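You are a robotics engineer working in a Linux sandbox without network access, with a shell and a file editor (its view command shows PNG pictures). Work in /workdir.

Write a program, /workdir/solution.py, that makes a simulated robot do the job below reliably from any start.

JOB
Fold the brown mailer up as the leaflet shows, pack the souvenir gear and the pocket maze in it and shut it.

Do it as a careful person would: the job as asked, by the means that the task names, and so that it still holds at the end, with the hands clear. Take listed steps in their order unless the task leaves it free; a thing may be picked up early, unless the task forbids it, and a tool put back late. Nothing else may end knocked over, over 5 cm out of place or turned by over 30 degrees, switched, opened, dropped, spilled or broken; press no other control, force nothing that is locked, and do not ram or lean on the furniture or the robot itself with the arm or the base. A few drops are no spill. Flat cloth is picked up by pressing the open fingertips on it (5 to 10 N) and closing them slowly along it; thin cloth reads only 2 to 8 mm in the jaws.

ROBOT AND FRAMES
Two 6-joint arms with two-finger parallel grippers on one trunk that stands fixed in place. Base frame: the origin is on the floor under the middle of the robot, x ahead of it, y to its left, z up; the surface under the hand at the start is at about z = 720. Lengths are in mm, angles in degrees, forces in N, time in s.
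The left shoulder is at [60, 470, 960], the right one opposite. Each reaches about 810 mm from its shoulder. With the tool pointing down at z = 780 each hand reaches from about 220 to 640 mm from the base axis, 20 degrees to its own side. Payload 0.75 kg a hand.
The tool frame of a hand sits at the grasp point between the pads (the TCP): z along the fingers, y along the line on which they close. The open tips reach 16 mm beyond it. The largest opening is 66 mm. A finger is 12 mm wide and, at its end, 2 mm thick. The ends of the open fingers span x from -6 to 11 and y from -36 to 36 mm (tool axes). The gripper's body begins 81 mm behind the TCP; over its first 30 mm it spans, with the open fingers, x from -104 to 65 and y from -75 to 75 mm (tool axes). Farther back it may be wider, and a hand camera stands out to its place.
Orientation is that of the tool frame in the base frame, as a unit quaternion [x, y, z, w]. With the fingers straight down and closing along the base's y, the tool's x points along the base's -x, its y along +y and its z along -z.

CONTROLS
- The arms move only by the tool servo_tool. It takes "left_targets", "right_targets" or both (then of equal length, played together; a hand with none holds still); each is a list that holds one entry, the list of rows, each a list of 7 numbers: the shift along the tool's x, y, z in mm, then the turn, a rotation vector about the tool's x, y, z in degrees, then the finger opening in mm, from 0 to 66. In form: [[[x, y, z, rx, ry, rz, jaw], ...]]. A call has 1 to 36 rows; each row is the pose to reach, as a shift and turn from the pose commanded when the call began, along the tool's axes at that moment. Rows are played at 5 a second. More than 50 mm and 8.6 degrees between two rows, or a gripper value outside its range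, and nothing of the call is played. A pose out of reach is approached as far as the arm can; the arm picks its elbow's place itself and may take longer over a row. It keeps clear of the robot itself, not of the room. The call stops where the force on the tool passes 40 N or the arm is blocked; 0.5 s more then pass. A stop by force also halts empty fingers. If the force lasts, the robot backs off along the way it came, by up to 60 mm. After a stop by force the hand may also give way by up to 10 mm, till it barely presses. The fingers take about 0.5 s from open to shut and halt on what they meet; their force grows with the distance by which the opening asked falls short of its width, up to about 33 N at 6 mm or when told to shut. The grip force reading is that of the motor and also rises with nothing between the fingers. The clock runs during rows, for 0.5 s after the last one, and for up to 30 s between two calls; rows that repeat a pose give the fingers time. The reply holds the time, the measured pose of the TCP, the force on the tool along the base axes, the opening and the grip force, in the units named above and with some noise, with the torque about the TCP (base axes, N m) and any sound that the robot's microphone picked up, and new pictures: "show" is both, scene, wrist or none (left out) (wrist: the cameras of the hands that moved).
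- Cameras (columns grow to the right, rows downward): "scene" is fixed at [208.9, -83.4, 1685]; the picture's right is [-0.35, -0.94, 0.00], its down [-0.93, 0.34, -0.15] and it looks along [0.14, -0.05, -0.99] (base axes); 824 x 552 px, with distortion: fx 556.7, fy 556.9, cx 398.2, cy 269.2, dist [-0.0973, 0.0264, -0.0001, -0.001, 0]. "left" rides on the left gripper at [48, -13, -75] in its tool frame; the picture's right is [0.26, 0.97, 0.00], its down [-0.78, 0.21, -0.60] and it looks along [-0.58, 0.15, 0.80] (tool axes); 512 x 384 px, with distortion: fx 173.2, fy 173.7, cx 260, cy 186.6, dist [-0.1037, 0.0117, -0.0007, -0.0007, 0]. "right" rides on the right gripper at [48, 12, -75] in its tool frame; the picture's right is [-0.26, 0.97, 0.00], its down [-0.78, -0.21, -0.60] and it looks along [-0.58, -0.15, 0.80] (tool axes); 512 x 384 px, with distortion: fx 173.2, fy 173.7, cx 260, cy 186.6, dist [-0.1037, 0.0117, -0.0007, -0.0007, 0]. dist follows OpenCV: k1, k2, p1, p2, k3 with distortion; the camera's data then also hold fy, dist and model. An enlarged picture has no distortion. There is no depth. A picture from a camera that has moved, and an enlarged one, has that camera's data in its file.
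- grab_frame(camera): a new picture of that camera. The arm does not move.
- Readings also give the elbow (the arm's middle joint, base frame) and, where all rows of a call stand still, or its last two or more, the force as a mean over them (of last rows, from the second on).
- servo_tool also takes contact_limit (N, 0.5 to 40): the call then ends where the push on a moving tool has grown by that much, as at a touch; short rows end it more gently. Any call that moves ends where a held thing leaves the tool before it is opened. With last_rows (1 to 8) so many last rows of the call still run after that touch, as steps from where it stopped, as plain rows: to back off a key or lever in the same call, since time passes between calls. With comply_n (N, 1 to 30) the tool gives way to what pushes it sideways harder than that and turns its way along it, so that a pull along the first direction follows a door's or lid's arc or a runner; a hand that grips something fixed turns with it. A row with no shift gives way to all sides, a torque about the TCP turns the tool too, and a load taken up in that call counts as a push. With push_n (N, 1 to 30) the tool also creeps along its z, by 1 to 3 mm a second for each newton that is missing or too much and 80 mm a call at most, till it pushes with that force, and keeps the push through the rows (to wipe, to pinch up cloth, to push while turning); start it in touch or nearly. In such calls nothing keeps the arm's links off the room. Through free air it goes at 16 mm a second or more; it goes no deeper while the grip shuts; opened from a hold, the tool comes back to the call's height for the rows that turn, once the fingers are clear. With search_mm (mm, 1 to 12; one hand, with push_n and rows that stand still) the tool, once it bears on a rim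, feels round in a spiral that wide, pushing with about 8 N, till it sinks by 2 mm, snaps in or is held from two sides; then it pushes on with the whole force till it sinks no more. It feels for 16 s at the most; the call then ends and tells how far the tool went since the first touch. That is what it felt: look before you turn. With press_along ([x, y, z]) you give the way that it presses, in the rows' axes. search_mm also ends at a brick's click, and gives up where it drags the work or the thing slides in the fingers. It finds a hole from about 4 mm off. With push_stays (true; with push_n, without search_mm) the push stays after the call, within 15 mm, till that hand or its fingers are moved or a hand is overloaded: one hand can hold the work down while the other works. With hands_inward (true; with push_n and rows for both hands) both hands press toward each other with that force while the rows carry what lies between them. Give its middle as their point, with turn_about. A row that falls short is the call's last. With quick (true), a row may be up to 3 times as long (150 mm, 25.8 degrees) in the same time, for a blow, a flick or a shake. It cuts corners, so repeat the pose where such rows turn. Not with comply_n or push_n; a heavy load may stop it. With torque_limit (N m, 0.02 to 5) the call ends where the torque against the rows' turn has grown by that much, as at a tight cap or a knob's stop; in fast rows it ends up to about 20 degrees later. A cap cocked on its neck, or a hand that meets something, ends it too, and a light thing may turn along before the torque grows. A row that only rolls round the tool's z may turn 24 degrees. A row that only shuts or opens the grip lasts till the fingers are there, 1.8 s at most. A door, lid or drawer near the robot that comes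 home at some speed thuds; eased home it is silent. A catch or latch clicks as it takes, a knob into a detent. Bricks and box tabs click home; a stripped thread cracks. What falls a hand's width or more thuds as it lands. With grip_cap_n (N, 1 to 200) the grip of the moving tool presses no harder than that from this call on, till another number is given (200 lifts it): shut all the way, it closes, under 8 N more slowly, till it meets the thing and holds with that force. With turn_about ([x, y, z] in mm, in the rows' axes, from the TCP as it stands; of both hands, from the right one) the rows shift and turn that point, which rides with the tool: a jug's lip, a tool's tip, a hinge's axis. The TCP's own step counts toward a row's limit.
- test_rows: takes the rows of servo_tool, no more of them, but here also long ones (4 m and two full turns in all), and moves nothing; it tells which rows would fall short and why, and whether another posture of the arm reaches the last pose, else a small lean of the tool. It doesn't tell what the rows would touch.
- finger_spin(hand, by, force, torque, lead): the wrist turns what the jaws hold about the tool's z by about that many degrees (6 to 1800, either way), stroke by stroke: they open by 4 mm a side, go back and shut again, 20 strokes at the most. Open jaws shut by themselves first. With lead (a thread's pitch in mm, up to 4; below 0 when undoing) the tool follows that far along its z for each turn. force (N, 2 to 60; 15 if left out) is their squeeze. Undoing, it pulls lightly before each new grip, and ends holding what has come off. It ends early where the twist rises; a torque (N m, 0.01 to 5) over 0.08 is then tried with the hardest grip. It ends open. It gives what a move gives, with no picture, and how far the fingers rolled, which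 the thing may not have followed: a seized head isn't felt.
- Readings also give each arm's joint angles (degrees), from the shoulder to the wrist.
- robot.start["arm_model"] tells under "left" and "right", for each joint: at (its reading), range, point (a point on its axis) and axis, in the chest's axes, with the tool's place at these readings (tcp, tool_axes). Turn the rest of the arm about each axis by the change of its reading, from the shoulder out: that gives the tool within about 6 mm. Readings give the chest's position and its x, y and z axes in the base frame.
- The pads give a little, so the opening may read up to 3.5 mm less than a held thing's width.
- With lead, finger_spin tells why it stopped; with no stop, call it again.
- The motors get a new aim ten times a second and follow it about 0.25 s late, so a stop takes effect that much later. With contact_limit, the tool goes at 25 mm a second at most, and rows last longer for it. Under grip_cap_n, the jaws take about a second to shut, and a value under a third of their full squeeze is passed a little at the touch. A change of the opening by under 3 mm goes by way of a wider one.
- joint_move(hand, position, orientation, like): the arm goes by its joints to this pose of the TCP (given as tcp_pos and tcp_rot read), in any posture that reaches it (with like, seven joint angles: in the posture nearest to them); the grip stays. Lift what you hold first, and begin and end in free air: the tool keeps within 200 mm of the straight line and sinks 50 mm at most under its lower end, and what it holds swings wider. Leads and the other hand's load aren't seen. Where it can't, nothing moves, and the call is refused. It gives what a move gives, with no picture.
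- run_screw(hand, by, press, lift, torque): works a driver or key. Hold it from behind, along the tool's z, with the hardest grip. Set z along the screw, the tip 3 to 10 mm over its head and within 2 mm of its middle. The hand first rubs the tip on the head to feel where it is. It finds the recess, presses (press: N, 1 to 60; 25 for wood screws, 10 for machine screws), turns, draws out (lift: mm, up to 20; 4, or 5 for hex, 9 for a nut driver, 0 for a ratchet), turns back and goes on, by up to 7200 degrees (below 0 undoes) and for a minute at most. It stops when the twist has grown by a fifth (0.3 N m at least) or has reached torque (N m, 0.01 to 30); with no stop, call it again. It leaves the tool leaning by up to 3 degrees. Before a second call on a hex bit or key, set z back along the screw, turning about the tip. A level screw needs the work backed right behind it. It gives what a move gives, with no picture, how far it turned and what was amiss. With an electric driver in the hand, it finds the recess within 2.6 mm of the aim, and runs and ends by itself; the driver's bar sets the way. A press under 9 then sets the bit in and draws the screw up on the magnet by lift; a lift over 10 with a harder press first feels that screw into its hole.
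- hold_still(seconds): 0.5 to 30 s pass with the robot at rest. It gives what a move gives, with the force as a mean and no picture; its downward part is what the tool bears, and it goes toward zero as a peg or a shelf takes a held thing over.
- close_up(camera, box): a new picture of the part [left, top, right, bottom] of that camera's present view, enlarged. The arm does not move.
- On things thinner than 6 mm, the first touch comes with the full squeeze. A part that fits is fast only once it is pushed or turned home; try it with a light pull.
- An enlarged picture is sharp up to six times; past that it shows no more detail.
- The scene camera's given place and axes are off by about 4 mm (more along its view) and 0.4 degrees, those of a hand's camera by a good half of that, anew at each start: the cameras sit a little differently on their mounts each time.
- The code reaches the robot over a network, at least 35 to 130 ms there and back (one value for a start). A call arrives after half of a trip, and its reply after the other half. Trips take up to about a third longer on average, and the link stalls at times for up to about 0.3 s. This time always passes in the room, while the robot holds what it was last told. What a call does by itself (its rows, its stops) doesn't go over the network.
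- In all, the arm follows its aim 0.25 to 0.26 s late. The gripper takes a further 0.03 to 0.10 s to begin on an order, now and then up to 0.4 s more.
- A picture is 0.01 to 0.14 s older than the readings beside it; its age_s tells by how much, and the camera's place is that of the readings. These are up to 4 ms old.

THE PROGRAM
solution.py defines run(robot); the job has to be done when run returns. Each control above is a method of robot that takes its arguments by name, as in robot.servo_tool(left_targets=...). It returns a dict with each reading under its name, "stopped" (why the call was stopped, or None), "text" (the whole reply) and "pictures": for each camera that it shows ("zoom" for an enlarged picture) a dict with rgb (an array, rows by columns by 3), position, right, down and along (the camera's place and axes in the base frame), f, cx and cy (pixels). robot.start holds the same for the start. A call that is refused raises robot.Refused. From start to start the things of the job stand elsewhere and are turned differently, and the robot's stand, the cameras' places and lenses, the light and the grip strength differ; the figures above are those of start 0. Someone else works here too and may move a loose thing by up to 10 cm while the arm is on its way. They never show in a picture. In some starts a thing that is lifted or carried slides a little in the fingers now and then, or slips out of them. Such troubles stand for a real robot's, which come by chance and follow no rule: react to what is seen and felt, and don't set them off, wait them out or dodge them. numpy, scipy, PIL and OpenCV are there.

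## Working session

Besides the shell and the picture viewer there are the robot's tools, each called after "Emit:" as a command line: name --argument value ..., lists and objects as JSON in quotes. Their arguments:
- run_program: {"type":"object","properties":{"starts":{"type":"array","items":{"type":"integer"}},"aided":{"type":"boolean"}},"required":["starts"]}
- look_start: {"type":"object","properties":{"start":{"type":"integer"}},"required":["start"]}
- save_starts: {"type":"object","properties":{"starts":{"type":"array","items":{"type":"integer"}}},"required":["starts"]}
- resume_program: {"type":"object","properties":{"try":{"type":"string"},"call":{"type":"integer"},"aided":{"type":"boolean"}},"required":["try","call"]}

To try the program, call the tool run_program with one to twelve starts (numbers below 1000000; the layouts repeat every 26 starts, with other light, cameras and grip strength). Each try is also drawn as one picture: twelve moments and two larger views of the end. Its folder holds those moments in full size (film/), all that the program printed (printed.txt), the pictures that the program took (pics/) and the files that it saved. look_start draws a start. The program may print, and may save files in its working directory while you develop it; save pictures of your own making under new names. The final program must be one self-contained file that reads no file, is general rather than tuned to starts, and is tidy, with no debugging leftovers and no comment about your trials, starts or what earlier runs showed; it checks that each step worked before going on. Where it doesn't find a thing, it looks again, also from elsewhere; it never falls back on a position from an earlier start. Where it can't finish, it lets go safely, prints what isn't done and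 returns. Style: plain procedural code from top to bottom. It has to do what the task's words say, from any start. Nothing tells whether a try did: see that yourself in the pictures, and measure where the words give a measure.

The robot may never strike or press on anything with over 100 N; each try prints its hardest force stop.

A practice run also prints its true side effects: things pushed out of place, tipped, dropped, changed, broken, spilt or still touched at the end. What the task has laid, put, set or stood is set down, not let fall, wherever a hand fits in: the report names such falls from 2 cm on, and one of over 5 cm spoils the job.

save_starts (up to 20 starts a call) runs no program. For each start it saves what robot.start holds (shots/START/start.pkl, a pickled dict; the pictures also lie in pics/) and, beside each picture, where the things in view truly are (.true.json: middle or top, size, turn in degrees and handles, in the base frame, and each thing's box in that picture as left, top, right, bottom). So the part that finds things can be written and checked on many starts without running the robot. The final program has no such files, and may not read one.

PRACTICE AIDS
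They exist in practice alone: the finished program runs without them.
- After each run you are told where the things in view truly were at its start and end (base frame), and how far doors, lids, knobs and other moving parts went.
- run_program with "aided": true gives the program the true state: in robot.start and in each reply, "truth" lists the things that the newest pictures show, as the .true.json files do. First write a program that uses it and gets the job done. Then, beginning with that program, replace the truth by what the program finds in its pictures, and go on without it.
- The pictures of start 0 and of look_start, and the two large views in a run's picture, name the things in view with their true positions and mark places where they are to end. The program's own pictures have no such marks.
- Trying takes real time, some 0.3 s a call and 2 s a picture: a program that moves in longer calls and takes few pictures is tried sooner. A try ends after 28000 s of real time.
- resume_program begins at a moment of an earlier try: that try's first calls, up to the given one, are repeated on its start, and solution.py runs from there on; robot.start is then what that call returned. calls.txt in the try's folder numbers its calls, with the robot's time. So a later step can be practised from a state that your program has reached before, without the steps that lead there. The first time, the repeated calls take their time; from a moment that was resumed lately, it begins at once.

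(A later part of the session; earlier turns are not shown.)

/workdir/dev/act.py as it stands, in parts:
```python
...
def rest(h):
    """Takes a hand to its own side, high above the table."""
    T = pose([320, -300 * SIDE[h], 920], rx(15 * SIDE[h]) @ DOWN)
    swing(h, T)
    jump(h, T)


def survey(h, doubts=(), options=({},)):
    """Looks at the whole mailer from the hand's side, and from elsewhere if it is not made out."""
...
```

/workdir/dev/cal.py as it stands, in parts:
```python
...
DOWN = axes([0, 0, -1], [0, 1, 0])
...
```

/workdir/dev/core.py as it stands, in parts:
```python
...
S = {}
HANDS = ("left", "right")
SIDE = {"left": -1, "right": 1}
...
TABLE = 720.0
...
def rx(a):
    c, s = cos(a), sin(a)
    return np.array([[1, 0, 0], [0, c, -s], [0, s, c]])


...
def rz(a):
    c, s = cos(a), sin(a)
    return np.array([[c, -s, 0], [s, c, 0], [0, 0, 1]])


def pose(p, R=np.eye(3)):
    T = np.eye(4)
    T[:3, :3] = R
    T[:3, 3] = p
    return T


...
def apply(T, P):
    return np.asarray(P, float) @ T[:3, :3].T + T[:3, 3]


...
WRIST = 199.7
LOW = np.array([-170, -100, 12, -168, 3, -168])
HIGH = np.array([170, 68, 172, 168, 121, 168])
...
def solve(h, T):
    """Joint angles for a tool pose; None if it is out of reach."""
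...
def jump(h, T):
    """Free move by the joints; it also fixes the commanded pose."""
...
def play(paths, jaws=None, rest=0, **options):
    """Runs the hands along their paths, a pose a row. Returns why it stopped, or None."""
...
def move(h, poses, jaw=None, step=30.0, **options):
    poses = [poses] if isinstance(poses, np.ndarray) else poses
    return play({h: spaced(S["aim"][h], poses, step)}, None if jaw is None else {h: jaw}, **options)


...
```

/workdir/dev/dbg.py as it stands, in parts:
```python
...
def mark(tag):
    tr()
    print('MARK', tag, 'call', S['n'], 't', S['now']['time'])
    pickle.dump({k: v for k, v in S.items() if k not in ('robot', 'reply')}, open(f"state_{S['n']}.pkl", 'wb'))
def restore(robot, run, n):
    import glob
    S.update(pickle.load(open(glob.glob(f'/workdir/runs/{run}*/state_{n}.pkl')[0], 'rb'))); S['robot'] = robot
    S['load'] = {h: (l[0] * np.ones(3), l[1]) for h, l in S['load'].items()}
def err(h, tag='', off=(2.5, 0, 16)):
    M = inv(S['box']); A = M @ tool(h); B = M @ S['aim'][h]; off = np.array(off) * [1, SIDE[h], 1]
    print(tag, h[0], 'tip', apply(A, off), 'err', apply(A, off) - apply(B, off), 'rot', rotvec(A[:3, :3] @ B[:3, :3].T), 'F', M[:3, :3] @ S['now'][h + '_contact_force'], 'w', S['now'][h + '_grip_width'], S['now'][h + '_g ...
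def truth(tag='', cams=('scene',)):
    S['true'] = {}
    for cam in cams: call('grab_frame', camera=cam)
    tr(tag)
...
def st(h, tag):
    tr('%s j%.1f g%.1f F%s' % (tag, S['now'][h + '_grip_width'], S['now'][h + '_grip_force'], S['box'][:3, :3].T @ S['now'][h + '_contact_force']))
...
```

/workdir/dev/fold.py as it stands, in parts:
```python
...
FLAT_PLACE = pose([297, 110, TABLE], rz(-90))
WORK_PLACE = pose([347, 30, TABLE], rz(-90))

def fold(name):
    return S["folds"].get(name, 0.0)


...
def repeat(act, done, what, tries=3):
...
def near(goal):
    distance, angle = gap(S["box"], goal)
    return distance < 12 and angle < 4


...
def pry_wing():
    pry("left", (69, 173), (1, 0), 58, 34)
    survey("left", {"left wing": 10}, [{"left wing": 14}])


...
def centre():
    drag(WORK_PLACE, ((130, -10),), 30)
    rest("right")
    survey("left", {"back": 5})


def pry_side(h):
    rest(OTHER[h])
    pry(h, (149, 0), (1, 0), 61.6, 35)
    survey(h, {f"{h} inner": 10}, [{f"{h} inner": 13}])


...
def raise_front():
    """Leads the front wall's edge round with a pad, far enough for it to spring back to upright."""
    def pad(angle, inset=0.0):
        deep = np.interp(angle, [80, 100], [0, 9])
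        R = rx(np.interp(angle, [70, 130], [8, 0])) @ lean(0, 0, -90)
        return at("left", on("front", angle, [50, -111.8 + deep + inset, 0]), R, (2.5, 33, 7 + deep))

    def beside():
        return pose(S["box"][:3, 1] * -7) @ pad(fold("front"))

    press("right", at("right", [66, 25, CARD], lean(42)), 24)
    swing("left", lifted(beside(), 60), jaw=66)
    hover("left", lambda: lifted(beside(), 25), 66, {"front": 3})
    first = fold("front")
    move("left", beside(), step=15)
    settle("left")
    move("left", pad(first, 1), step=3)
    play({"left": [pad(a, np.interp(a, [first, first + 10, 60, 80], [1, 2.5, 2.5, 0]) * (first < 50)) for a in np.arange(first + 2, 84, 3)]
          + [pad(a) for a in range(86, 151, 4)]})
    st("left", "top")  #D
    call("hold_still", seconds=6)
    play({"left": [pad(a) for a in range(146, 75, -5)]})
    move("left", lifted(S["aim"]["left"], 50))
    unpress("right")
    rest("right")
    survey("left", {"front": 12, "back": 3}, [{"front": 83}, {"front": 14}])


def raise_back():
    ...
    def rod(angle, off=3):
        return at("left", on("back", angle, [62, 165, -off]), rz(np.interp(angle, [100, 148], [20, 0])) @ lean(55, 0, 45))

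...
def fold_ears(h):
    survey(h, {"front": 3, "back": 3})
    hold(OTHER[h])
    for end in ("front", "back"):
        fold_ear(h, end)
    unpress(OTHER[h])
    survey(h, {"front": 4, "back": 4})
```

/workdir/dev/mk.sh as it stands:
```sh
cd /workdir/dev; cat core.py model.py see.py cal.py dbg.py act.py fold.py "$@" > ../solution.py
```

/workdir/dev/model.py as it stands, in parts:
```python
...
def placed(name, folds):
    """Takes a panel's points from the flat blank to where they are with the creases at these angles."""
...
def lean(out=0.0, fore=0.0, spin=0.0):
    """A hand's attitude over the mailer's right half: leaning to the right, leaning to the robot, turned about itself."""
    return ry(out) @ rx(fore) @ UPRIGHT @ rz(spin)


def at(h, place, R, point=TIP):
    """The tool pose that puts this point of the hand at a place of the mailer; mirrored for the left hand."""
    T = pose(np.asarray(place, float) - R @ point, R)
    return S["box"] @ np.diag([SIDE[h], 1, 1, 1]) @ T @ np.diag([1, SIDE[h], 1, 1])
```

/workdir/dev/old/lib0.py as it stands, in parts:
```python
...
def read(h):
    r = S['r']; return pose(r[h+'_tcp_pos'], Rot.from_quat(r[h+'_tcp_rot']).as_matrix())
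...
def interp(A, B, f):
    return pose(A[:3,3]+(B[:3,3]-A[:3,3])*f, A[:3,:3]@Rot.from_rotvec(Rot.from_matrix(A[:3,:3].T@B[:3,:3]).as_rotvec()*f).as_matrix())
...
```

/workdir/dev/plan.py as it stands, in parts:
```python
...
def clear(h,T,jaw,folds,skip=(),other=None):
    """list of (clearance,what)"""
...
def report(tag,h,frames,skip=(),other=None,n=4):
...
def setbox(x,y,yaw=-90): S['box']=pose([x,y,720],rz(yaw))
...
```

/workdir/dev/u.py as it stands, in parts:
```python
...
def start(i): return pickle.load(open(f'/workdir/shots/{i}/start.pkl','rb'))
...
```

```bash
cd /workdir; ls runs/040_start23/film runs/040_start23/pics | tail -40 | tr '\n' ' '; grep -n "front_push\|touch\|^80\|^top" runs/03[3-6]*/printed.txt | cut -c1-220 | head -20; ls dev/old | tr '\n' ' '
```

```text
085_right.json 085_right.png 087_right.json 087_right.png 100_right.json 100_right.png 106_left.json 106_left.png 124_left.json 124_left.png 128_left.json 128_left.png 148_left.json 148_left.png 169_left.json 169_left.png 175_right.json 175_right.png 193_right.json 193_right.png 198_left.json 198_left.png 213_left.json 213_left.png 218_left.json 218_left.png 235_left.json 235_left.png 242_left.json 242_left.png 260_left.json 260_left.png 268_left.json 268_left.png 285_left.json 285_left.png 293_left.json 293_left.png 310_left.json 310_left.png runs/034_start23/printed.txt:14:touch j65.8 g0.1 F[-6.4 -3.3  3.4] TRUTH [351.0, 32.0, 721.0] -90.0 0 bw=43.3 fw=13.8
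runs/034_start23/printed.txt:17:top j65.8 g0.0 F[-8.3 -7.5  4.4] TRUTH [355.0, 34.0, 721.0] -92.0 0 bw=43.2 fw=119.0
runs/035_start23/printed.txt:2:touch j65.7 g0.1 F[-7.8 -4.3  2.3] TRUTH [356.0, 34.0, 721.0] -90.0 0 bw=43.4 fw=9.8
runs/035_start23/printed.txt:4:80 j65.7 g0.0 F[-8.5 -8.9  1.5] TRUTH [357.0, 34.0, 721.0] -91.0 0 bw=43.4 fw=72.0
runs/035_start23/printed.txt:6:top j65.7 g0.0 F[-11.4 -11.8   9.5] TRUTH [358.0, 34.0, 721.0] -91.0 0 bw=43.4 fw=140.0 lfe=-8.7 rfe=-8.7
runs/035_start23/printed.txt:13:top j0.0 g15.8 F[-0.6  2.1  4.8] TRUTH [358.0, 35.0, 722.0] -91.0 0 fw=83.1 lbe=-0.9 lfe=-2.8 llw=14.8 l=8.7 rbe=-1.4 rfe=-2.8 rwt=1.3
runs/036_start23/printed.txt:3:top j0.0 g16.2 F[-4.6 -4.   4. ] TRUTH [359.0, 36.0, 721.0] -91.0 0 bw=78.3 fw=77.8 lbe=-1.0 lfe=140.7 llw=14.8 rbe=-1.0 rfe=-1.2 rwt=1.3
runs/036_start23/printed.txt:7:top j0.0 g16.2 F[-5.3 -5.5  3.4] TRUTH [359.0, 36.0, 721.0] -91.0 0 bw=75.2 fw=77.4 lbe=137.9 lfe=82.4 llw=14.8 rbe=-1.0 rfe=-1.1 rwt=1.3
runs/036_start23/printed.txt:14:top j0.0 g16.1 F[ 5.8 -5.2  3.3] TRUTH [360.0, 36.0, 721.0] -91.0 0 bw=74.5 fw=76.8 lbe=81.2 lfe=82.3 llw=14.7 lwt=1.4 rbe=-1.0 rfe=148.0 rwt=1.2
runs/036_start23/printed.txt:18:top j0.0 g15.6 F[ 7.9 -5.   4.4] TRUTH [360.0, 35.0, 721.0] -91.0 0 bw=74.8 fw=76.7 lbe=81.1 lfe=82.3 lwt=1.4 rbe=144.2 rfe=86.9 rwt=1.1
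act.py act2.py cal0.py cal1.py e1.py e10.py e11.py e12.py e13.py e14.py e15.py e16.py e17.py e18.py e19.py e2.py e3.py e4.py e5.py e6.py e7.py e8.py e9.py lib0.py p1.py p2.py p3.py p4.py p5.py t1.py t2.py t3.py t4.py t5.py t6.py t7.py t8.py t9.py vis0.py 
```

View /workdir/runs/040_start23/film.png

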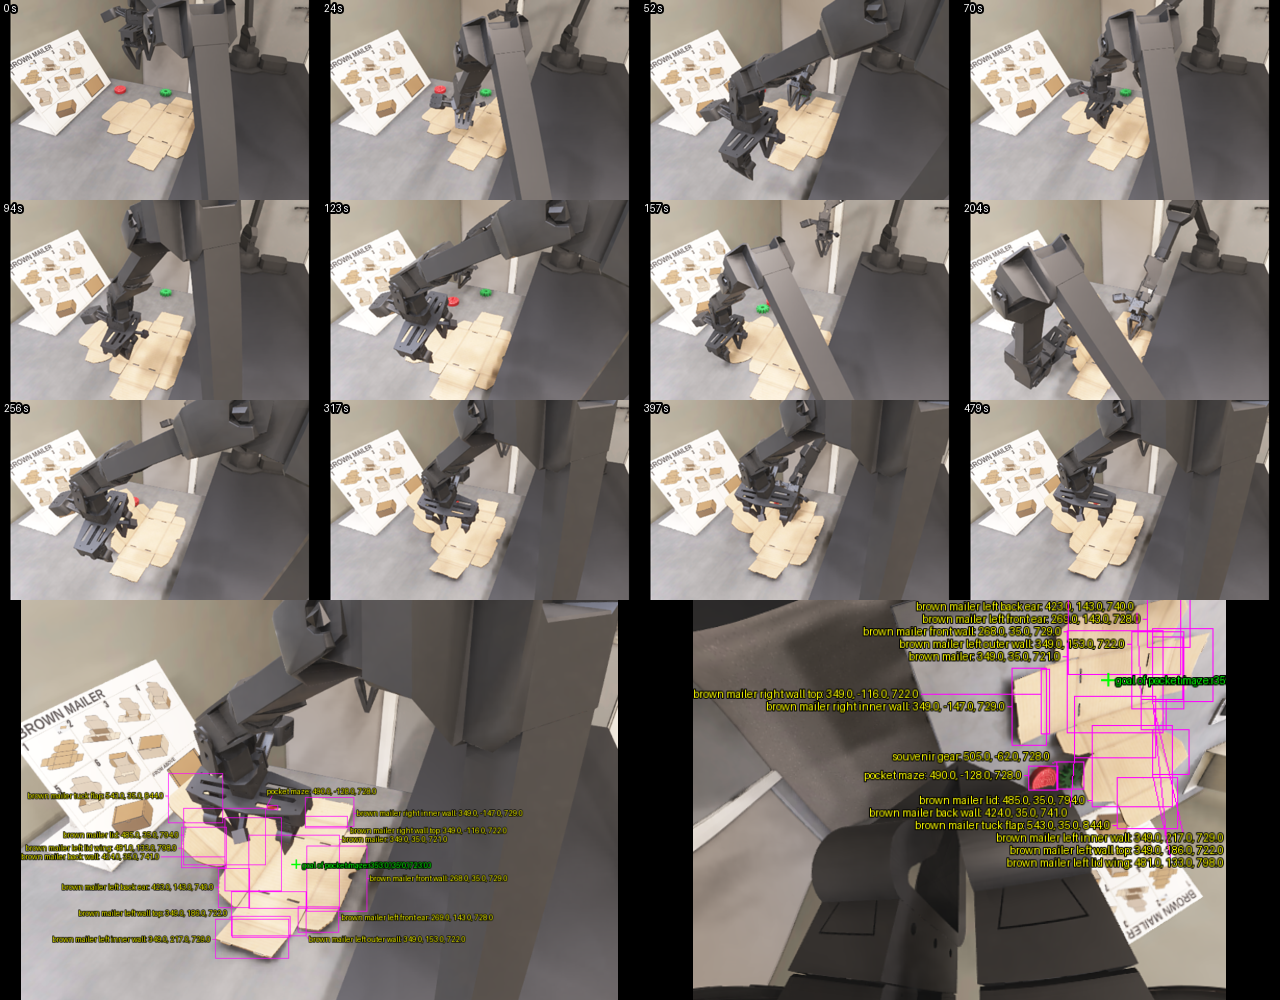

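```bash
cd /workdir/dev; python3 - <<'E'
s=open('fold.py').read()
s=s.replace("WORK_PLACE = pose([347, 30, TABLE], rz(-90))","WORK_PLACE = pose([355, 30, TABLE], rz(-90))")
s=s.replace('''    move("left", pad(first, 1), step=3)
    play({"left": [pad(a, np.interp(a, [first, first + 10, 60, 80], [1, 2.5, 2.5, 0]) * (first < 50)) for a in np.arange(first + 2, 84, 3)]
          + [pad(a) for a in range(86, 151, 4)]})
''','''    move("left", pad(first, 5 * (first < 50)), step=3)
    st("left", "touch"); err("left")  #D
    play({"left": [pad(a, np.interp(a, [20, 50, 80], [6, 6, 0]) * (first < 50)) for a in np.arange(first + 2, 84, 3)]
          + [pad(a) for a in range(86, 151, 4)]})
''')
open('fold.py','w').write(s)
E
cat > r1.py <<'E'


def run(robot):
    restore(robot, '040', 201)
    try:
        centre()
        repeat(raise_front, lambda: fold("front") > 72, "the front wall does not stand", 2)
        mark("front")  #D
        repeat(raise_back, lambda: fold("back") > 70, "the back wall does not stand", 2)
        mark("walls")  #D
        for h in HANDS:
            fold_ears(h)
        for h in HANDS:
            rest(h)
        mark("ears")  #D
        truth('end', ('scene', 'left', 'right'))
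    except Failed as failure:
        print("Not done:", failure)
E
sh mk.sh r1.py
```

```text
(no output)
```

Emit:
resume_program --try "040_start23" --call 201 --aided true

```text
start 23: the program ran to its end; ended at 463 s after 65 calls; force stops 1, the hardest at 40 N; side effects: none; picture: runs/041_start23/film.png
truly, at the start (base frame, mm): brown mailer middle [297.0, -27.0, 721.0], turned -95.0 degrees; souvenir gear middle [378.0, -250.0, 728.0], turned -75.0 degrees; brown mailer inside top [301.0, -27.0, 723.0], turned -95.0 degrees; pocket maze middle [591.0, -198.0, 728.0], turned 14.0 degrees; brown mailer left outer wall middle [308.0, 91.0, 721.0], turned to -0.0 degrees (shut 90.0, open 0.0); brown mailer left back ear middle [387.0, 73.0, 721.0], turned to 0.0 degrees (shut 90.0, open 0.0); brown mailer left wall top middle [311.0, 123.0, 721.0], turned to 0.0 degrees (shut 90.0, open 0.0); brown mailer left inner wall middle [314.0, 156.0, 721.0], turned to 0.0 degrees (shut 90.0, open 0.0); brown mailer back wall middle [379.0, -34.0, 721.0], turned to -0.0 degrees (shut 90.0, open 0.0); brown mailer left front ear middle [227.0, 88.0, 721.0], turned to -0.0 degrees (shut 90.0, open 0.0); brown mailer left lid wing middle [468.0, 56.0, 721.0], turned to 0.0 degrees (shut 90.0, open 0.0); brown mailer front wall middle [216.0, -19.0, 721.0], turned to 0.0 degrees (shut 90.0, open 0.0); brown mailer lid middle [459.0, -42.0, 721.0], turned to -0.0 degrees (shut 90.0, open 0.0); brown mailer right lid wing middle [450.0, -140.0, 721.0], turned to 0.0 degrees (shut 90.0, open 0.0); brown mailer right back ear middle [367.0, -142.0, 721.0], turned to 0.0 degrees (shut 90.0, open 0.0); brown mailer right inner wall middle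 [280.0, -209.0, 721.0], turned to 0.0 degrees (shut 90.0, open 0.0)
truly, at the end (base frame, mm): brown mailer middle [368.0, 21.0, 721.0], turned -91.0 degrees; souvenir gear middle [505.0, -63.0, 728.0], turned -66.0 degrees; brown mailer inside top [372.0, 21.0, 723.0], turned -91.0 degrees; pocket maze middle [490.0, -128.0, 728.0], turned 25.0 degrees; brown mailer left wall top middle [371.0, 172.0, 722.0], turned to -0.3 degrees (shut 90.0, open 0.0); brown mailer left outer wall middle [370.0, 139.0, 722.0], turned to 0.0 degrees (shut 90.0, open 0.0); brown mailer left inner wall middle [372.0, 204.0, 722.0], turned to 0.5 degrees (shut 90.0, open 0.0); brown mailer left back ear middle [444.0, 127.0, 740.0], turned to 0.3 degrees (shut 90.0, open 0.0); brown mailer left lid wing middle [503.0, 116.0, 797.0], turned to 14.8 degrees (shut 90.0, open 0.0); brown mailer left front ear middle [290.0, 131.0, 722.0], turned to 0.2 degrees (shut 90.0, open 0.0); brown mailer back wall middle [443.0, 19.0, 741.0], turned to 40.3 degrees (shut 90.0, open 0.0); brown mailer right inner wall middle [364.0, -161.0, 728.0], turned to 12.9 degrees (shut 90.0, open 0.0); brown mailer front wall middle [286.0, 23.0, 722.0], turned to 0.0 degrees (shut 90.0, open 0.0); brown mailer lid middle [505.0, 18.0, 792.0], turned to -0.3 degrees (shut 90.0, open 0.0); brown mailer right wall top middle [365.0, -130.0, 722.0], turned to 0.2 degrees (shut 90.0, open 0.0); brown mailer tuck flap middle [563.0, 17.0, 842.0], turned to 0.3 degrees (shut 90.0, open 0.0)
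truly, parts that move: brown mailer left outer wall turns from 90 (shut) to 0 (open) degrees: -0 at the start, -0.1 to 0.4 on the way, 0 at the end; brown mailer left back ear turns from 90 (shut) to 0 (open) degrees: 0 at the start, 0 to 0.3 on the way, 0.3 at the end; brown mailer left wall top turns from 90 (shut) to 0 (open) degrees: 0 at the start, -0.5 to 2 on the way, -0.3 at the end; brown mailer left inner wall turns from 90 (shut) to 0 (open) degrees: 0 at the start, 0 to 4.2 on the way, 0.5 at the end; brown mailer back wall turns from 90 (shut) to 0 (open) degrees: -0 at the start, -0.1 to 59.5 on the way, 40.3 at the end; brown mailer left front ear turns from 90 (shut) to 0 (open) degrees: -0 at the start, -0 to 0.2 on the way, 0.2 at the end; brown mailer left lid wing turns from 90 (shut) to 0 (open) degrees: 0 at the start, 0 to 36.4 on the way, 14.8 at the end; brown mailer front wall turns from 90 (shut) to 0 (open) degrees: 0 at the start, 0 to 1 on the way, 0 at the end
  fit left 0.79 [364.4  21. ] -92.2 moved [9.  9.4] b=40.6
survey TRUTH [366.0, 19.0, 722.0] -91.0 0 bw=40.4 llw=14.8 riw=12.8
  fit left 0.87 [365.7  17.2] -92.1 moved [3.7 1.4] f=3.5
touch j66.3 g0.0 F[-7.5 -5.3  2.2] TRUTH [367.0, 20.0, 721.0] -91.0 0 bw=40.4 riw=12.9
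 l tip [-43.8 -67.5  12.9] err [ 6.2  5.4 13.9] rot [ 1.3 -1.5 -0.2] F [-7.5 -5.3  2.2] w 66.3 0.0
top j66.3 g0.0 F[-8.5 -7.2  2.2] TRUTH [367.0, 20.0, 721.0] -91.0 0 bw=40.3 llw=14.8 riw=12.9
  fit left 0.66 0.90 [367.   20.2] -91.9 moved [-3.   1.2] f=-0.0 b=40.1
survey TRUTH [367.0, 20.0, 721.0] -91.0 0 bw=40.3 llw=14.8 riw=12.9
  fit left 0.91 [366.8  18.5] -91.9 moved [ 1.6 -0.1] f=2.0
touch j66.3 g0.0 F[-7.  -5.3  1.5] TRUTH [368.0, 21.0, 721.0] -91.0 0 bw=40.3 riw=12.9
 l tip [-45.2 -67.5  10.3] err [ 4.8  5.4 12.8] rot [ 1.1 -0.9 -0.4] F [-7.  -5.3  1.5] w 66.3 0.0
top j66.3 g0.1 F[-6.6 -5.8  2.4] TRUTH [368.0, 21.0, 721.0] -91.0 0 bw=40.3 llw=14.8 riw=12.9
  fit left 0.67 0.90 [368.1  21.6] -91.8 moved [-3.1  1.2] f=-0.3 b=40.1
survey TRUTH [368.0, 21.0, 721.0] -91.0 0 bw=40.3 llw=14.8 riw=12.9
Not done: the front wall does not stand
```

```bash
cd /workdir; ls runs/041_start23; head -5 runs/041_start23/printed.txt | cut -c1-200; diff <(head -201 runs/040_start23/calls.txt) <(head -201 runs/041_start23/calls.txt) | head -60; sed -n 140,201p runs/040_start23/calls.txt | awk '{printf "%s %s %s | ", $1,$2,substr($4,1,5)}'
```

```text
calls.txt
film
film.png
pics
printed.txt
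solution.py
  fit left 0.79 [364.4  21. ] -92.2 moved [9.  9.4] b=40.6
survey TRUTH [366.0, 19.0, 722.0] -91.0 0 bw=40.4 llw=14.8 riw=12.8
  fit left 0.87 [365.7  17.2] -92.1 moved [3.7 1.4] f=3.5
touch j66.3 g0.0 F[-7.5 -5.3  2.2] TRUTH [367.0, 20.0, 721.0] -91.0 0 bw=40.4 riw=12.9
 l tip [-43.8 -67.5  12.9] err [ 6.2  5.4 13.9] rot [ 1.3 -1.5 -0.2] F [-7.5 -5.3  2.2] w 66.3 0.0
5,9c5,9
< 5 10.4 s grab_frame
< 6 14.7 s servo_tool
< 7 14.8 s grab_frame
< 8 18.3 s servo_tool
< 9 18.4 s grab_frame
---
> 5 10.3 s grab_frame
> 6 14.6 s servo_tool
> 7 14.7 s grab_frame
> 8 18.2 s servo_tool
> 9 18.3 s grab_frame
15,201c15,201
< 15 32.4 s grab_frame
< 16 36.3 s servo_tool
< 17 38.9 s servo_tool
< 18 39.0 s grab_frame
< 19 43.4 s servo_tool
< 20 43.5 s grab_frame
< 21 47.2 s servo_tool
< 22 47.3 s grab_frame
< 23 52.2 s servo_tool
< 24 52.3 s grab_frame
< 25 56.1 s servo_tool
< 26 56.2 s grab_frame
< 27 59.8 s servo_tool
< 28 59.8 s grab_frame
< 29 63.3 s servo_tool
< 30 64.0 s grab_frame
< 31 64.4 s grab_frame
< 32 66.8 s servo_tool
< 33 66.9 s grab_frame
< 34 70.0 s servo_tool
< 35 71.2 s servo_tool
< 36 72.4 s servo_tool
< 37 73.2 s servo_tool
< 38 74.9 s servo_tool
< 39 76.2 s servo_tool
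< 40 77.4 s servo_tool
< 41 78.2 s servo_tool
< 42 82.4 s servo_tool
< 43 83.2 s servo_tool
< 44 84.0 s servo_tool
< 45 85.0 s servo_tool
< 46 86.8 s servo_tool
< 47 87.8 s servo_tool
< 48 89.6 s servo_tool
< 49 92.8 s servo_tool
< 50 93.6 s joint_move
< 51 97.5 s servo_tool
< 52 97.6 s grab_frame
< 53 103.5 s servo_tool
< 54 104.3 s joint_move
< 55 107.6 s servo_tool
< 56 107.7 s grab_frame
< 57 109.5 s servo_tool
< 58 110.3 s servo_tool
< 59 111.2 s servo_tool
< 60 112.1 s servo_tool
< 61 114.4 s servo_tool
140 249.3 servo | 141 249.4 grab_ | 142 254.7 servo | 143 255.6 joint | 144 257.8 servo | 145 259.0 servo | 146 259.1 grab_ | 147 260.7 servo | 148 261.5 servo | 149 262.5 servo | 150 263.3 servo | 151 264.7 servo | 152 265.5 servo | 153 267.4 servo | 154 268.2 servo | 155 269.2 servo | 156 275.2 servo | 157 277.5 servo | 158 278.5 servo | 159 279.3 servo | 160 281.5 servo | 161 285.5 servo | 162 285.6 grab_ | 163 290.1 servo | 164 290.9 joint | 165 292.9 servo | 166 294.1 servo | 167 294.2 grab_ | 168 295.7 servo | 169 296.9 servo | 170 297.7 servo | 171 299.1 servo | 172 299.9 servo | 173 300.9 servo | 174 307.4 servo | 175 309.2 servo | 176 310.2 servo | 177 311.0 servo | 178 313.2 servo | 179 317.2 servo | 180 317.4 grab_ | 181 318.6 servo | 182 319.4 joint | 183 321.4 servo | 184 322.6 servo | 185 322.7 grab_ | 186 324.3 servo | 187 325.1 servo | 188 326.1 servo | 189 326.9 servo | 190 328.3 servo | 191 329.0 servo | 192 330.4 servo | 193 331.7 servo | 194 332.7 servo | 195 338.6 servo | 196 340.4 servo | 197 341.4 servo | 198 342.2 servo | 199 344.4 servo | 200 346.6 servo | 201 346.7 grab_ | 
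```

```bash
cd /workdir/dev; cat > r1.py <<'E'


def run(robot):
    restore(robot, '040', 201)
    try:
        for h in HANDS: jump(h, pose([320, -300 * SIDE[h], 920], rx(15 * SIDE[h]) @ DOWN))
        S['folds'].update({'front': 0, 'left inner': 0})
        survey('left', {'back': 3})
        repeat(centre, lambda: near(WORK_PLACE), "the mailer could not be moved")
        for h in HANDS[::-1]:
            repeat(lambda: pry_side(h), lambda: fold(f"{h} inner") > 7, f"the {h} side could not be lifted")
        repeat(pry_front, lambda: fold("front") > 8, "the front wall could not be lifted")
        mark("pried")  #D
        repeat(raise_front, lambda: fold("front") > 72, "the front wall does not stand", 2)
        mark("front")  #D
        repeat(raise_back, lambda: fold("back") > 70, "the back wall does not stand", 2)
        mark("walls")  #D
        for h in HANDS:
            fold_ears(h)
        for h in HANDS:
            rest(h)
        mark("ears")  #D
        truth('end', ('scene', 'left', 'right'))
    except Failed as failure:
        print("Not done:", failure)
E
sh mk.sh r1.py
```

```text
(no output)
```

Emit:
resume_program --try "040_start23" --call 201 --aided true

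```text
start 23: the program ran to its end; ended at 472 s after 74 calls; force stops 0; side effects: mailer right side is still touched; picture: runs/042_start23/film.png
truly, at the start (base frame, mm): brown mailer middle [297.0, -27.0, 721.0], turned -95.0 degrees; souvenir gear middle [378.0, -250.0, 728.0], turned -75.0 degrees; brown mailer inside top [301.0, -27.0, 723.0], turned -95.0 degrees; pocket maze middle [591.0, -198.0, 728.0], turned 14.0 degrees; brown mailer left outer wall middle [308.0, 91.0, 721.0], turned to -0.0 degrees (shut 90.0, open 0.0); brown mailer left back ear middle [387.0, 73.0, 721.0], turned to 0.0 degrees (shut 90.0, open 0.0); brown mailer left wall top middle [311.0, 123.0, 721.0], turned to 0.0 degrees (shut 90.0, open 0.0); brown mailer left inner wall middle [314.0, 156.0, 721.0], turned to 0.0 degrees (shut 90.0, open 0.0); brown mailer back wall middle [379.0, -34.0, 721.0], turned to -0.0 degrees (shut 90.0, open 0.0); brown mailer left front ear middle [227.0, 88.0, 721.0], turned to -0.0 degrees (shut 90.0, open 0.0); brown mailer left lid wing middle [468.0, 56.0, 721.0], turned to 0.0 degrees (shut 90.0, open 0.0); brown mailer front wall middle [216.0, -19.0, 721.0], turned to 0.0 degrees (shut 90.0, open 0.0); brown mailer lid middle [459.0, -42.0, 721.0], turned to -0.0 degrees (shut 90.0, open 0.0); brown mailer right lid wing middle [450.0, -140.0, 721.0], turned to 0.0 degrees (shut 90.0, open 0.0); brown mailer right back ear middle [367.0, -142.0, 721.0], turned to 0.0 degrees (shut 90.0, open 0.0); brown mailer right inner wall middle [280.0, -209.0, 721.0], turned to 0.0 degrees (shut 90.0, open 0.0)
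truly, at the end (base frame, mm): brown mailer middle [367.0, 18.0, 721.0], turned -93.0 degrees; brown mailer inside top [371.0, 18.0, 723.0], turned -93.0 degrees; pocket maze middle [490.0, -128.0, 728.0], turned 25.0 degrees; brown mailer right wall top middle [359.0, -132.0, 721.0], turned to 1.0 degrees (shut 90.0, open 0.0); brown mailer right outer wall middle [361.0, -99.0, 721.0], turned to -0.1 degrees (shut 90.0, open 0.0); brown mailer right inner wall middle [357.0, -164.0, 728.0], turned to 12.9 degrees (shut 90.0, open 0.0); brown mailer right front ear middle [305.0, -86.0, 749.0], turned to -1.1 degrees (shut 90.0, open 0.0); brown mailer right back ear middle [435.0, -94.0, 740.0], turned to 0.1 degrees (shut 90.0, open 0.0); brown mailer left lid wing middle [506.0, 108.0, 797.0], turned to 14.8 degrees (shut 90.0, open 0.0); brown mailer front wall middle [311.0, 22.0, 750.0], turned to 82.8 degrees (shut 90.0, open 0.0); brown mailer right lid wing middle [498.0, -88.0, 793.0], turned to 0.1 degrees (shut 90.0, open 0.0); brown mailer back wall middle [442.0, 14.0, 741.0], turned to 40.4 degrees (shut 90.0, open 0.0); brown mailer tuck flap middle [562.0, 7.0, 842.0], turned to 0.3 degrees (shut 90.0, open 0.0); brown mailer left back ear middle [447.0, 122.0, 740.0], turned to 0.3 degrees (shut 90.0, open 0.0); brown mailer lid middle [504.0, 10.0, 793.0], turned to -0.3 degrees (shut 90.0, open 0.0); brown mailer left inner wall middle [378.0, 201.0, 728.0], turned to 13.4 degrees (shut 90.0, open 0.0)
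truly, parts that move: brown mailer left outer wall turns from 90 (shut) to 0 (open) degrees: -0 at the start, -0.1 to 0.2 on the way, 0.1 at the end; brown mailer left back ear turns from 90 (shut) to 0 (open) degrees: 0 at the start, 0 to 0.3 on the way, 0.3 at the end; brown mailer left wall top turns from 90 (shut) to 0 (open) degrees: 0 at the start, -1.1 to 0.6 on the way, -0.8 at the end; brown mailer left inner wall turns from 90 (shut) to 0 (open) degrees: 0 at the start, 0 to 37.7 on the way, 13.4 at the end; brown mailer back wall turns from 90 (shut) to 0 (open) degrees: -0 at the start, -0 to 40.4 on the way, 40.4 at the end; brown mailer left front ear turns from 90 (shut) to 0 (open) degrees: -0 at the start, -14 to 0.2 on the way, -1.1 at the end; brown mailer left lid wing turns from 90 (shut) to 0 (open) degrees: 0 at the start, 0 to 14.8 on the way, 14.8 at the end; brown mailer front wall turns from 90 (shut) to 0 (open) degrees: 0 at the start, 0 to 141.5 on the way, 82.8 at the end
  fit left 0.94 [359.6  19.9] -92.8 moved [12.4 13.6] b=40.1
survey TRUTH [361.0, 20.0, 722.0] -92.0 0 bw=40.4 llw=14.8 riw=12.8
  fit left 0.86 [359.7  19.1] -92.7 moved [0.8 0.1] 
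shut j59.5 g6.2 F[-1.8 -1.1 22.4] TRUTH [361.0, 20.0, 722.0] -92.0 0 bw=40.4 llw=14.8 riw=12.8
rolled j53.6 g12.4 F[-8.7 -7.  24.9] TRUTH [361.0, 20.0, 722.0] -92.0 0 bw=40.4 liw=37.7 llw=14.8 riw=12.8
  fit left 0.94 [360.5  17.3] -93.0 moved [1.8 0.9] li=12.5
survey TRUTH [361.0, 17.0, 722.0] -92.0 0 bw=40.4 liw=13.4 llw=14.8 riw=12.8
  fit left 0.99 [360.1  13.9] -93.0 moved [ 3.4 -0.2] 
shut j65.9 g6.3 F[-7.6 -5.2 26. ] TRUTH [361.0, 17.0, 721.0] -92.0 0 bw=40.4 liw=13.4 llw=14.8 riw=12.8
rolled j56.1 g12.9 F[-10.1  -9.   26.4] TRUTH [361.0, 17.0, 721.0] -92.0 0 bw=40.4 fw=35.5 liw=13.4 llw=14.8
  fit left 0.95 [363.1  17. ] -92.7 moved [-3.2  2.9] f=13.3
survey TRUTH [364.0, 16.0, 721.0] -92.0 0 bw=40.4 fw=13.4 liw=13.4 llw=14.8 riw=12.8
 TRUTH None None None 
MARK pried call 247 t 414.8
  fit left 0.92 [362.8  13.9] -92.5 moved [ 3.1 -0.2] f=14.8
touch j66.2 g0.1 F[-7.3 -5.5  2. ] TRUTH [365.0, 17.0, 721.0] -92.0 0 bw=40.4 fw=13.2 liw=13.4 riw=12.8
 l tip [-50.1 -75.    8.8] err [-0.1 -3.6 -0.8] rot [-0.3  0.2 -0.1] F [-7.3 -5.5  2. ] w 66.2 0.1
top j66.2 g0.1 F[-13.2 -11.8   9.4] TRUTH [367.0, 18.0, 721.0] -93.0 0 bw=40.4 fw=139.6 lfe=-8.1 rfe=-8.1 riw=12.9
  fit left 0.95 0.71 [366.3  18.6] -94.0 moved [-4.9  3.3] f=81.0 b=39.8
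survey TRUTH [367.0, 18.0, 721.0] -93.0 0 bw=40.4 fw=82.8 liw=13.4 llw=14.8 riw=12.9
 TRUTH None None None 
MARK front call 270 t 459.4
Not done: a pose is out of the left hand's reach
```

```bash
cd /workdir/dev; cat > dry.py <<'E'
from plan import *
import plan
G=plan.__dict__
for f in ('see.py','cal.py','act.py','fold.py')+(('box.py',) if os.path.exists(D+'/box.py') else ()): exec(open(D+'/'+f).read(),G)
REC=[]
def _play(paths,jaws=None,rest=0,**o):
    for h,p in paths.items():
        jaw=(jaws or {}).get(h,S['jaw'][h]); J=[jaw]*len(p) if np.isscalar(jaw) else list(jaw)+[jaw[-1]]*len(p)
        for T,j in zip(p,J): REC.append((h,T,j))
        S['aim'][h]=p[-1]; S['jaw'][h]=J[len(p)-1]
def _swing(h,T,jaw=None,**o): _play({h:[T]},None if jaw is None else {h:jaw})
def _jump(h,T): S['aim'][h]=T
nop=lambda *a,**k: None
G.update(play=_play,swing=_swing,jump=_jump,learn=nop,settle=nop,call=nop,st=nop,tr=nop,err=nop,mark=nop,observe=lambda *a,**k: True,survey=nop,tool=lambda h:S['aim'][h],print=nop)
def dry(act,box,folds,items=None):
    S.update(box=box.copy(),folds=dict(folds),jaw={h:66 for h in HANDS},load={},aim={h:pose([320,-300*SIDE[h],920],G['DOWN']) for h in HANDS},items=items or {'a':np.array([505.,-62])},now={'left_grip_width':53,'right_grip_width':53})
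    REC.clear()
    try: act()
    except Failed as e: return {'fail':(-99,str(e))}
    out={}
    for i,(h,T,j) in enumerate(REC):
        q=solve(h,T)
        if q is None: w=(-np.round(np.linalg.norm(T[:3,3]-WRIST*T[:3,2]-[60,-470*SIDE[h],960])-604),'far@%d'%i)
        else:
            m=np.r_[q-LOW,HIGH-q]; w=(np.round(m.min()),'q%d%s@%d'%(m.argmin()%6+1,'-+'[m.argmin()//6],i))
        if h not in out or w[0]<out[h][0]: out[h]=w
    return out
def table(tag,act,folds,centre=(355,30),d=12,a=4):
    import builtins
    worst={}
    mid=dry(act,pose([*centre,720],rz(-90)),folds)
    for dx in (-d,d):
        for dy in (-d,d):
            for da in (-a,a):
                for h,w in dry(act,pose([centre[0]+dx,centre[1]+dy,720],rz(-90+da)),folds).items():
                    if h not in worst or w[0]<worst[h][0]: worst[h]=(w[0],w[1],dx,dy,da)
    f=lambda d:' '.join('%s:%s'%(h[0],' '.join(str(x) if isinstance(x,str) else '%d'%x for x in w)) for h,w in sorted(d.items()))
    builtins.print('%-12s'%tag,f(mid),' || ',f(worst))
E
cat > p8.py <<'E'
from dry import *
g=lambda n:G[n]
for c in ((355,30),(355,15),(355,0)):
    print(c)
    for h in HANDS: table('side '+h,lambda:g('pry_side')(h),{'back':41},c)
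    table('pry front',g('pry_front'),{'back':41},c)
    table('front',g('raise_front'),{'back':41,'front':14},c)
    table('back',g('raise_back'),{'back':41,'front':82},c)
    for h in HANDS: table('ears '+h,lambda:g('fold_ears')(h),{'back':80,'front':82},c)
table('wing',g('pry_wing'),{},(297,110))
table('lift',g('lift_back'),{},(297,110))
E
python3 p8.py
```

```text
(355, 30)
side left    l:20 q2+@39 r:45 q3+@0  ||  l:17 q2+@39 12 -12 -4 r:45 q3+@0 -12 -12 -4
side right   l:45 q3+@0 r:11 q2+@39  ||  l:45 q3+@0 -12 -12 -4 r:7 q2+@39 12 12 4
pry front    l:16 q2+@37 r:45 q3+@0  ||  l:12 q2+@38 12 -12 -4 r:45 q3+@0 -12 -12 -4
front        l:23 q2+@54 r:22 q2+@6  ||  l:19 q2+@55 12 -12 -4 r:19 q2+@4 12 12 4
back         l:7 q2+@17 r:29 q2+@5  ||  l:-3 q2+@17 12 -12 -4 r:26 q5-@2 -12 12 -4
ears left    l:24 q5-@97 r:29 q2+@5  ||  l:21 q5-@101 -12 -12 4 r:26 q5-@2 -12 12 -4
ears right   l:31 q2+@6 r:18 q5-@99  ||  l:29 q2+@5 12 -12 -4 r:15 q5-@99 -12 12 -4
(355, 15)
side left    l:18 q2+@39 r:45 q3+@0  ||  l:15 q2+@39 12 -12 -4 r:45 q3+@0 -12 -12 -4
side right   l:45 q3+@0 r:14 q2+@39  ||  l:45 q3+@0 -12 -12 -4 r:10 q2+@39 12 12 4
pry front    l:13 q2+@38 r:45 q3+@0  ||  l:9 q2+@38 12 -12 -4 r:45 q3+@0 -12 -12 -4
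front        l:21 q2+@54 r:23 q2+@6  ||  l:17 q2+@54 12 -12 -4 r:20 q2+@5 12 12 4
back         l:6 q2+@17 r:29 q2+@6  ||  l:-6 q2+@17 12 -12 -4 r:27 q5-@3 -12 12 -4
ears left    l:22 q5-@100 r:29 q2+@6  ||  l:19 q5-@100 12 -12 4 r:27 q5-@3 -12 12 -4
ears right   l:31 q2+@5 r:19 q5-@101  ||  l:28 q2+@5 12 -12 -4 r:16 q5-@100 12 12 -4
(355, 0)
side left    l:16 q2+@39 r:45 q3+@0  ||  l:13 q2+@39 12 -12 -4 r:45 q3+@0 -12 -12 -4
side right   l:45 q3+@0 r:16 q2+@39  ||  l:45 q3+@0 -12 -12 -4 r:13 q2+@39 12 12 -4
pry front    l:11 q2+@38 r:45 q3+@0  ||  l:7 q2+@38 12 -12 -4 r:45 q3+@0 -12 -12 -4
front        l:18 q2+@55 r:24 q2+@6  ||  l:14 q2+@55 12 -12 -4 r:21 q2+@5 12 12 4
back         l:4 q2+@17 r:30 q2+@6  ||  l:-10 q2+@17 12 -12 -4 r:27 q2+@6 12 12 4
ears left    l:21 q5-@98 r:30 q2+@6  ||  l:18 q5-@100 -12 -12 4 r:27 q2+@6 12 12 4
ears right   l:30 q2+@6 r:21 q5-@98  ||  l:27 q2+@6 12 -12 -4 r:18 q5-@100 -12 12 -4
wing         l:6 q2+@37  ||  l:-1 q2+@37 12 -12 -4
lift         l:21 q2+@17 r:15 q5-@2  ||  l:17 q6-@51 -12 12 4 r:11 q5-@2 -12 12 -4
```

```bash
cd /workdir/dev; python3 - <<'E'
import pickle
s=pickle.load(open('../shots/0/start.pkl','rb'))
print([ (j['range']) for j in s['arm_model']['left']['joints']] if isinstance(s['arm_model']['left'],dict) and 'joints' in s['arm_model']['left'] else s['arm_model']['left'])
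E
cat > p9.py <<'E'
from plan import *
def rod(angle,r,yaw,off=3):
    return at("left", apply(placed("back",{'back':angle}), [62, r, -off]), rz(np.interp(angle, yaw[0], yaw[1])) @ lean(55, 0, 45))
for r,yaw in ((165,([100,148],[20,0])),(145,([100,148],[20,0])),(145,([40,70,100,148],[12,20,20,0])),(140,([40,70,100,148],[12,20,20,0])),(150,([40,70,100,148],[8,20,20,0]))):
    for b in ((355,30,-90),(367,18,-94)):
        setbox(*b)
        fr=[(rod(a,r,yaw),0,{'back':a,'front':82,'left wing':15,'left inner':14,'right inner':14}) for a in range(41,150,6)]
        report(f'{r} {yaw[1]} {b}','left',[(rod(41,r,yaw,16),0,fr[0][2])]+fr,skip=('lid',),n=5)
E
python3 p9.py
```

```text
{'at': [57.04, 42.75, 0.0, 37.08, 0.0, 100.97, 56.96], 'range': [[-175.0, 175.0], [-104.0, 70.0], [0.0, 0.0], [2.0, 178.0], [-175.0, 175.0], [-105.0, 126.0], [-175.0, 175.0]], 'point': [[60.0, 470.0, -48.0], [60.0, 470.0, 0.0], [60.0, 470.0, 0.0], [194.6, 262.5, 179.9], [301.7, 97.3, 215.2], [355.3, 14.7, 232.8], [354.5, 15.9, 128.1]], 'axis': [[0.0, 0.0, -1.0], [0.839, 0.5441, 0.0], [0.0, 0.0, 0.0], [0.839, 0.5441, 0.0], [-0.5356, 0.8258, -0.1765], [0.839, 0.5441, 0.0], [0.0077, -0.0118, 0.9999]], 'slides': [False, False, False, False, False, False, False], 'tcp': [353.8, 17.1, 33.1], 'tool_axes': [[-1.0, 0.0005, 0.0069], [0.0006, 0.9999, 0.0118], [-0.0069, 0.0118, -0.9999]]}
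165 [20, 0] (355, 30, -90) finger-left wing 0; tip-left wing 2; finger-tuck 8; tip-front 12; finger-left front ear 14; | q3 [ 60. 126.] q4 [ 60. 111.] q5min 44.0 q6 [ 20. -19.]
165 [20, 0] (367, 18, -94) q2 -4; finger-left wing 0; tip-left wing 2; finger-tuck 8; tip-front 12; | q3 [ 40. 119.] q4 [ 57. 101.] q5min 45.0 q6 [ 29. -13.]
145 [20, 0] (355, 30, -90) finger-left wing 0; tip-left wing 2; rail-tuck 15; finger-tuck 17; finger-front 17; | q3 [ 66. 122.] q4 [ 61. 109.] q5min 44.0 q6 [ 17. -18.]
145 [20, 0] (367, 18, -94) finger-left wing 0; q2 2; tip-left wing 2; rail-tuck 15; finger-tuck 17; | q3 [ 48. 115.] q4 [58. 99.] q5min 45.0 q6 [ 24. -12.]
145 [12, 20, 20, 0] (355, 30, -90) finger-left wing 0; tip-left wing 2; finger-tuck 17; finger-front 17; rail-tuck 17; | q3 [ 75. 122.] q4 [ 67. 109.] q5min 44.0 q6 [ 15. -18.]
145 [12, 20, 20, 0] (367, 18, -94) finger-left wing 0; tip-left wing 2; q2 13; finger-tuck 17; finger-front 17; | q3 [ 61. 115.] q4 [63. 99.] q5min 45.0 q6 [ 22. -12.]
140 [12, 20, 20, 0] (355, 30, -90) finger-left wing 0; tip-left wing 2; rail-tuck 15; finger-tuck 19; finger-front 19; | q3 [ 76. 121.] q4 [ 68. 108.] q5min 44.0 q6 [ 14. -18.]
140 [12, 20, 20, 0] (367, 18, -94) finger-left wing 0; tip-left wing 2; q2 14; rail-tuck 15; finger-tuck 19; | q3 [ 62. 114.] q4 [63. 99.] q5min 45.0 q6 [ 21. -11.]
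150 [8, 20, 20, 0] (355, 30, -90) finger-left wing 0; tip-left wing 2; finger-tuck 15; finger-front 16; finger-left front ear 17; | q3 [ 78. 123.] q4 [ 70. 109.] q5min 44.0 q6 [ 15. -19.]
150 [8, 20, 20, 0] (367, 18, -94) finger-left wing 0; tip-left wing 2; finger-tuck 15; finger-front 16; finger-left front ear 17; | q3 [ 64. 116.] q4 [ 65. 100.] q5min 45.0 q6 [ 22. -12.]
```

```bash
cd /workdir/dev; python3 - <<'E'
s=open('fold.py').read()
s=s.replace("[62, 165, -off]), rz(np.interp(angle, [100, 148], [20, 0]))","[62, 150, -off]), rz(np.interp(angle, [40, 70, 100, 148], [8, 20, 20, 0]))")
open('fold.py','w').write(s)
E
cat > r1.py <<'E'


def run(robot):
    restore(robot, '042', 270)
    try:
        for h in HANDS: jump(h, pose([320, -300 * SIDE[h], 920], rx(15 * SIDE[h]) @ DOWN))
        survey('left', {'back': 3, 'front': 10, 'left inner': 8}, [{'front': 83}, {'front': 10}])
        truth('begin', ('scene', 'left', 'right'))
        repeat(centre, lambda: near(WORK_PLACE), "the mailer could not be moved")
        for h in HANDS[::-1]:
            repeat(lambda: pry_side(h), lambda: fold(f"{h} inner") > 7, f"the {h} side could not be lifted")
        repeat(pry_front, lambda: fold("front") > 8, "the front wall could not be lifted")
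        repeat(raise_front, lambda: fold("front") > 72, "the front wall does not stand", 2)
        mark("front")  #D
        repeat(raise_back, lambda: fold("back") > 70, "the back wall does not stand", 2)
        mark("walls")  #D
        for h in HANDS:
            fold_ears(h)
        for h in HANDS:
            rest(h)
        truth('end', ('scene', 'left', 'right'))
        mark("ears")  #D
    except Failed as failure:
        print("Not done:", failure)
E
sh mk.sh r1.py
```

```text
(no output)
```

Emit:
resume_program --try "042_start23" --call 270 --aided true

```text
start 23: the program ran to its end; ended at 584 s after 58 calls; force stops 0; side effects: none; picture: runs/043_start23/film.png
truly, at the start (base frame, mm): brown mailer middle [297.0, -27.0, 721.0], turned -95.0 degrees; souvenir gear middle [378.0, -250.0, 728.0], turned -75.0 degrees; brown mailer inside top [301.0, -27.0, 723.0], turned -95.0 degrees; pocket maze middle [591.0, -198.0, 728.0], turned 14.0 degrees; brown mailer left outer wall middle [308.0, 91.0, 721.0], turned to -0.0 degrees (shut 90.0, open 0.0); brown mailer left back ear middle [387.0, 73.0, 721.0], turned to 0.0 degrees (shut 90.0, open 0.0); brown mailer left wall top middle [311.0, 123.0, 721.0], turned to 0.0 degrees (shut 90.0, open 0.0); brown mailer left inner wall middle [314.0, 156.0, 721.0], turned to 0.0 degrees (shut 90.0, open 0.0); brown mailer back wall middle [379.0, -34.0, 721.0], turned to -0.0 degrees (shut 90.0, open 0.0); brown mailer left front ear middle [227.0, 88.0, 721.0], turned to -0.0 degrees (shut 90.0, open 0.0); brown mailer left lid wing middle [468.0, 56.0, 721.0], turned to 0.0 degrees (shut 90.0, open 0.0); brown mailer front wall middle [216.0, -19.0, 721.0], turned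 to 0.0 degrees (shut 90.0, open 0.0); brown mailer lid middle [459.0, -42.0, 721.0], turned to -0.0 degrees (shut 90.0, open 0.0); brown mailer right lid wing middle [450.0, -140.0, 721.0], turned to 0.0 degrees (shut 90.0, open 0.0); brown mailer right back ear middle [367.0, -142.0, 721.0], turned to 0.0 degrees (shut 90.0, open 0.0); brown mailer right inner wall middle [280.0, -209.0, 721.0], turned to 0.0 degrees (shut 90.0, open 0.0)
truly, at the end (base frame, mm): brown mailer middle [366.0, 27.0, 722.0], turned -91.0 degrees; souvenir gear middle [505.0, -63.0, 728.0], turned -66.0 degrees; brown mailer inside top [370.0, 27.0, 723.0], turned -91.0 degrees; pocket maze middle [490.0, -128.0, 728.0], turned 25.0 degrees; brown mailer left front ear middle [311.0, 136.0, 749.0], turned to -0.9 degrees (shut 90.0, open 0.0); brown mailer left inner wall middle [369.0, 210.0, 728.0], turned to 12.9 degrees (shut 90.0, open 0.0); brown mailer left wall top middle [369.0, 178.0, 722.0], turned to 0.5 degrees (shut 90.0, open 0.0); brown mailer left outer wall middle [368.0, 145.0, 722.0], turned to 0.0 degrees (shut 90.0, open 0.0); brown mailer left back ear middle [445.0, 134.0, 735.0], turned to 0.3 degrees (shut 90.0, open 0.0); brown mailer left lid wing middle [516.0, 123.0, 777.0], turned to 13.5 degrees (shut 90.0, open 0.0); brown mailer front wall middle [309.0, 28.0, 750.0], turned to 82.0 degrees (shut 90.0, open 0.0); brown mailer back wall middle [445.0, 26.0, 736.0], turned to 28.4 degrees (shut 90.0, open 0.0); brown mailer right inner wall middle [363.0, -155.0, 729.0], turned to 12.9 degrees (shut 90.0, open 0.0); brown mailer lid middle [516.0, 25.0, 772.0], turned to -1.7 degrees (shut 90.0, open 0.0); brown mailer right wall top middle [363.0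, -123.0, 722.0], turned to 1.2 degrees (shut 90.0, open 0.0); brown mailer right front ear middle [307.0, -80.0, 749.0], turned to -0.9 degrees (shut 90.0, open 0.0)
truly, parts that move: brown mailer left outer wall turns from 90 (shut) to 0 (open) degrees: -0 at the start, -0.1 to 0.2 on the way, 0 at the end; brown mailer left back ear turns from 90 (shut) to 0 (open) degrees: 0 at the start, 0 to 0.3 on the way, 0.3 at the end; brown mailer left wall top turns from 90 (shut) to 0 (open) degrees: 0 at the start, -1 to 0.6 on the way, 0.5 at the end; brown mailer left inner wall turns from 90 (shut) to 0 (open) degrees: 0 at the start, 0 to 37.2 on the way, 12.9 at the end; brown mailer back wall turns from 90 (shut) to 0 (open) degrees: -0 at the start, -0 to 40.4 on the way, 28.4 at the end; brown mailer left front ear turns from 90 (shut) to 0 (open) degrees: -0 at the start, -12 to 0.2 on the way, -0.9 at the end; brown mailer left lid wing turns from 90 (shut) to 0 (open) degrees: 0 at the start, 0 to 14.8 on the way, 13.5 at the end; brown mailer front wall turns from 90 (shut) to 0 (open) degrees: 0 at the start, 0 to 140.6 on the way, 82 at the end
  fit left 0.96 0.71 [367.   17.5] -93.5 moved [1.1 0.8] b=40.2 f=80.7 li=13.8
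survey TRUTH [369.0, 16.0, 722.0] -93.0 0 bw=40.4 fw=82.2 liw=12.9 llw=14.8 riw=12.9
begin TRUTH [369.0, 16.0, 722.0] -93.0 0 bw=40.4 fw=82.2 liw=12.9 llw=14.8 riw=12.9
  fit left 0.91 [361.8  26.7] -92.1 moved [3.3 6.8] b=39.6
survey TRUTH [364.0, 26.0, 722.0] -91.0 0 bw=40.4 fw=82.1 liw=12.9 llw=14.7 riw=12.9
 TRUTH None None None 
MARK front call 296 t 495.8
top j0.1 g16.1 F[-0.2  2.1  2.8] TRUTH [365.0, 27.0, 721.0] -91.0 0 bw=32.3 fw=82.1 liw=12.9 llw=9.7 riw=12.9
  fit left 0.77 0.92 [363.8  28.6] -91.9 moved [-1.9  2. ] f=80.3 b=31.0 l=1.0
survey TRUTH [365.0, 27.0, 722.0] -91.0 0 bw=32.5 fw=82.1 liw=12.9 llw=13.5 riw=12.9
top j0.0 g16.7 F[0.  1.7 2.4] TRUTH [365.0, 28.0, 721.0] -91.0 0 bw=28.0 fw=82.1 liw=12.9 llw=8.5 riw=12.9
  fit left 0.76 0.94 [365.   28.7] -91.7 moved [-0.2  1.1] f=80.1 b=26.7 l=0.3
survey TRUTH [366.0, 27.0, 722.0] -91.0 0 bw=28.4 fw=82.0 liw=12.9 llw=13.5 riw=12.9
Not done: the back wall does not stand
```

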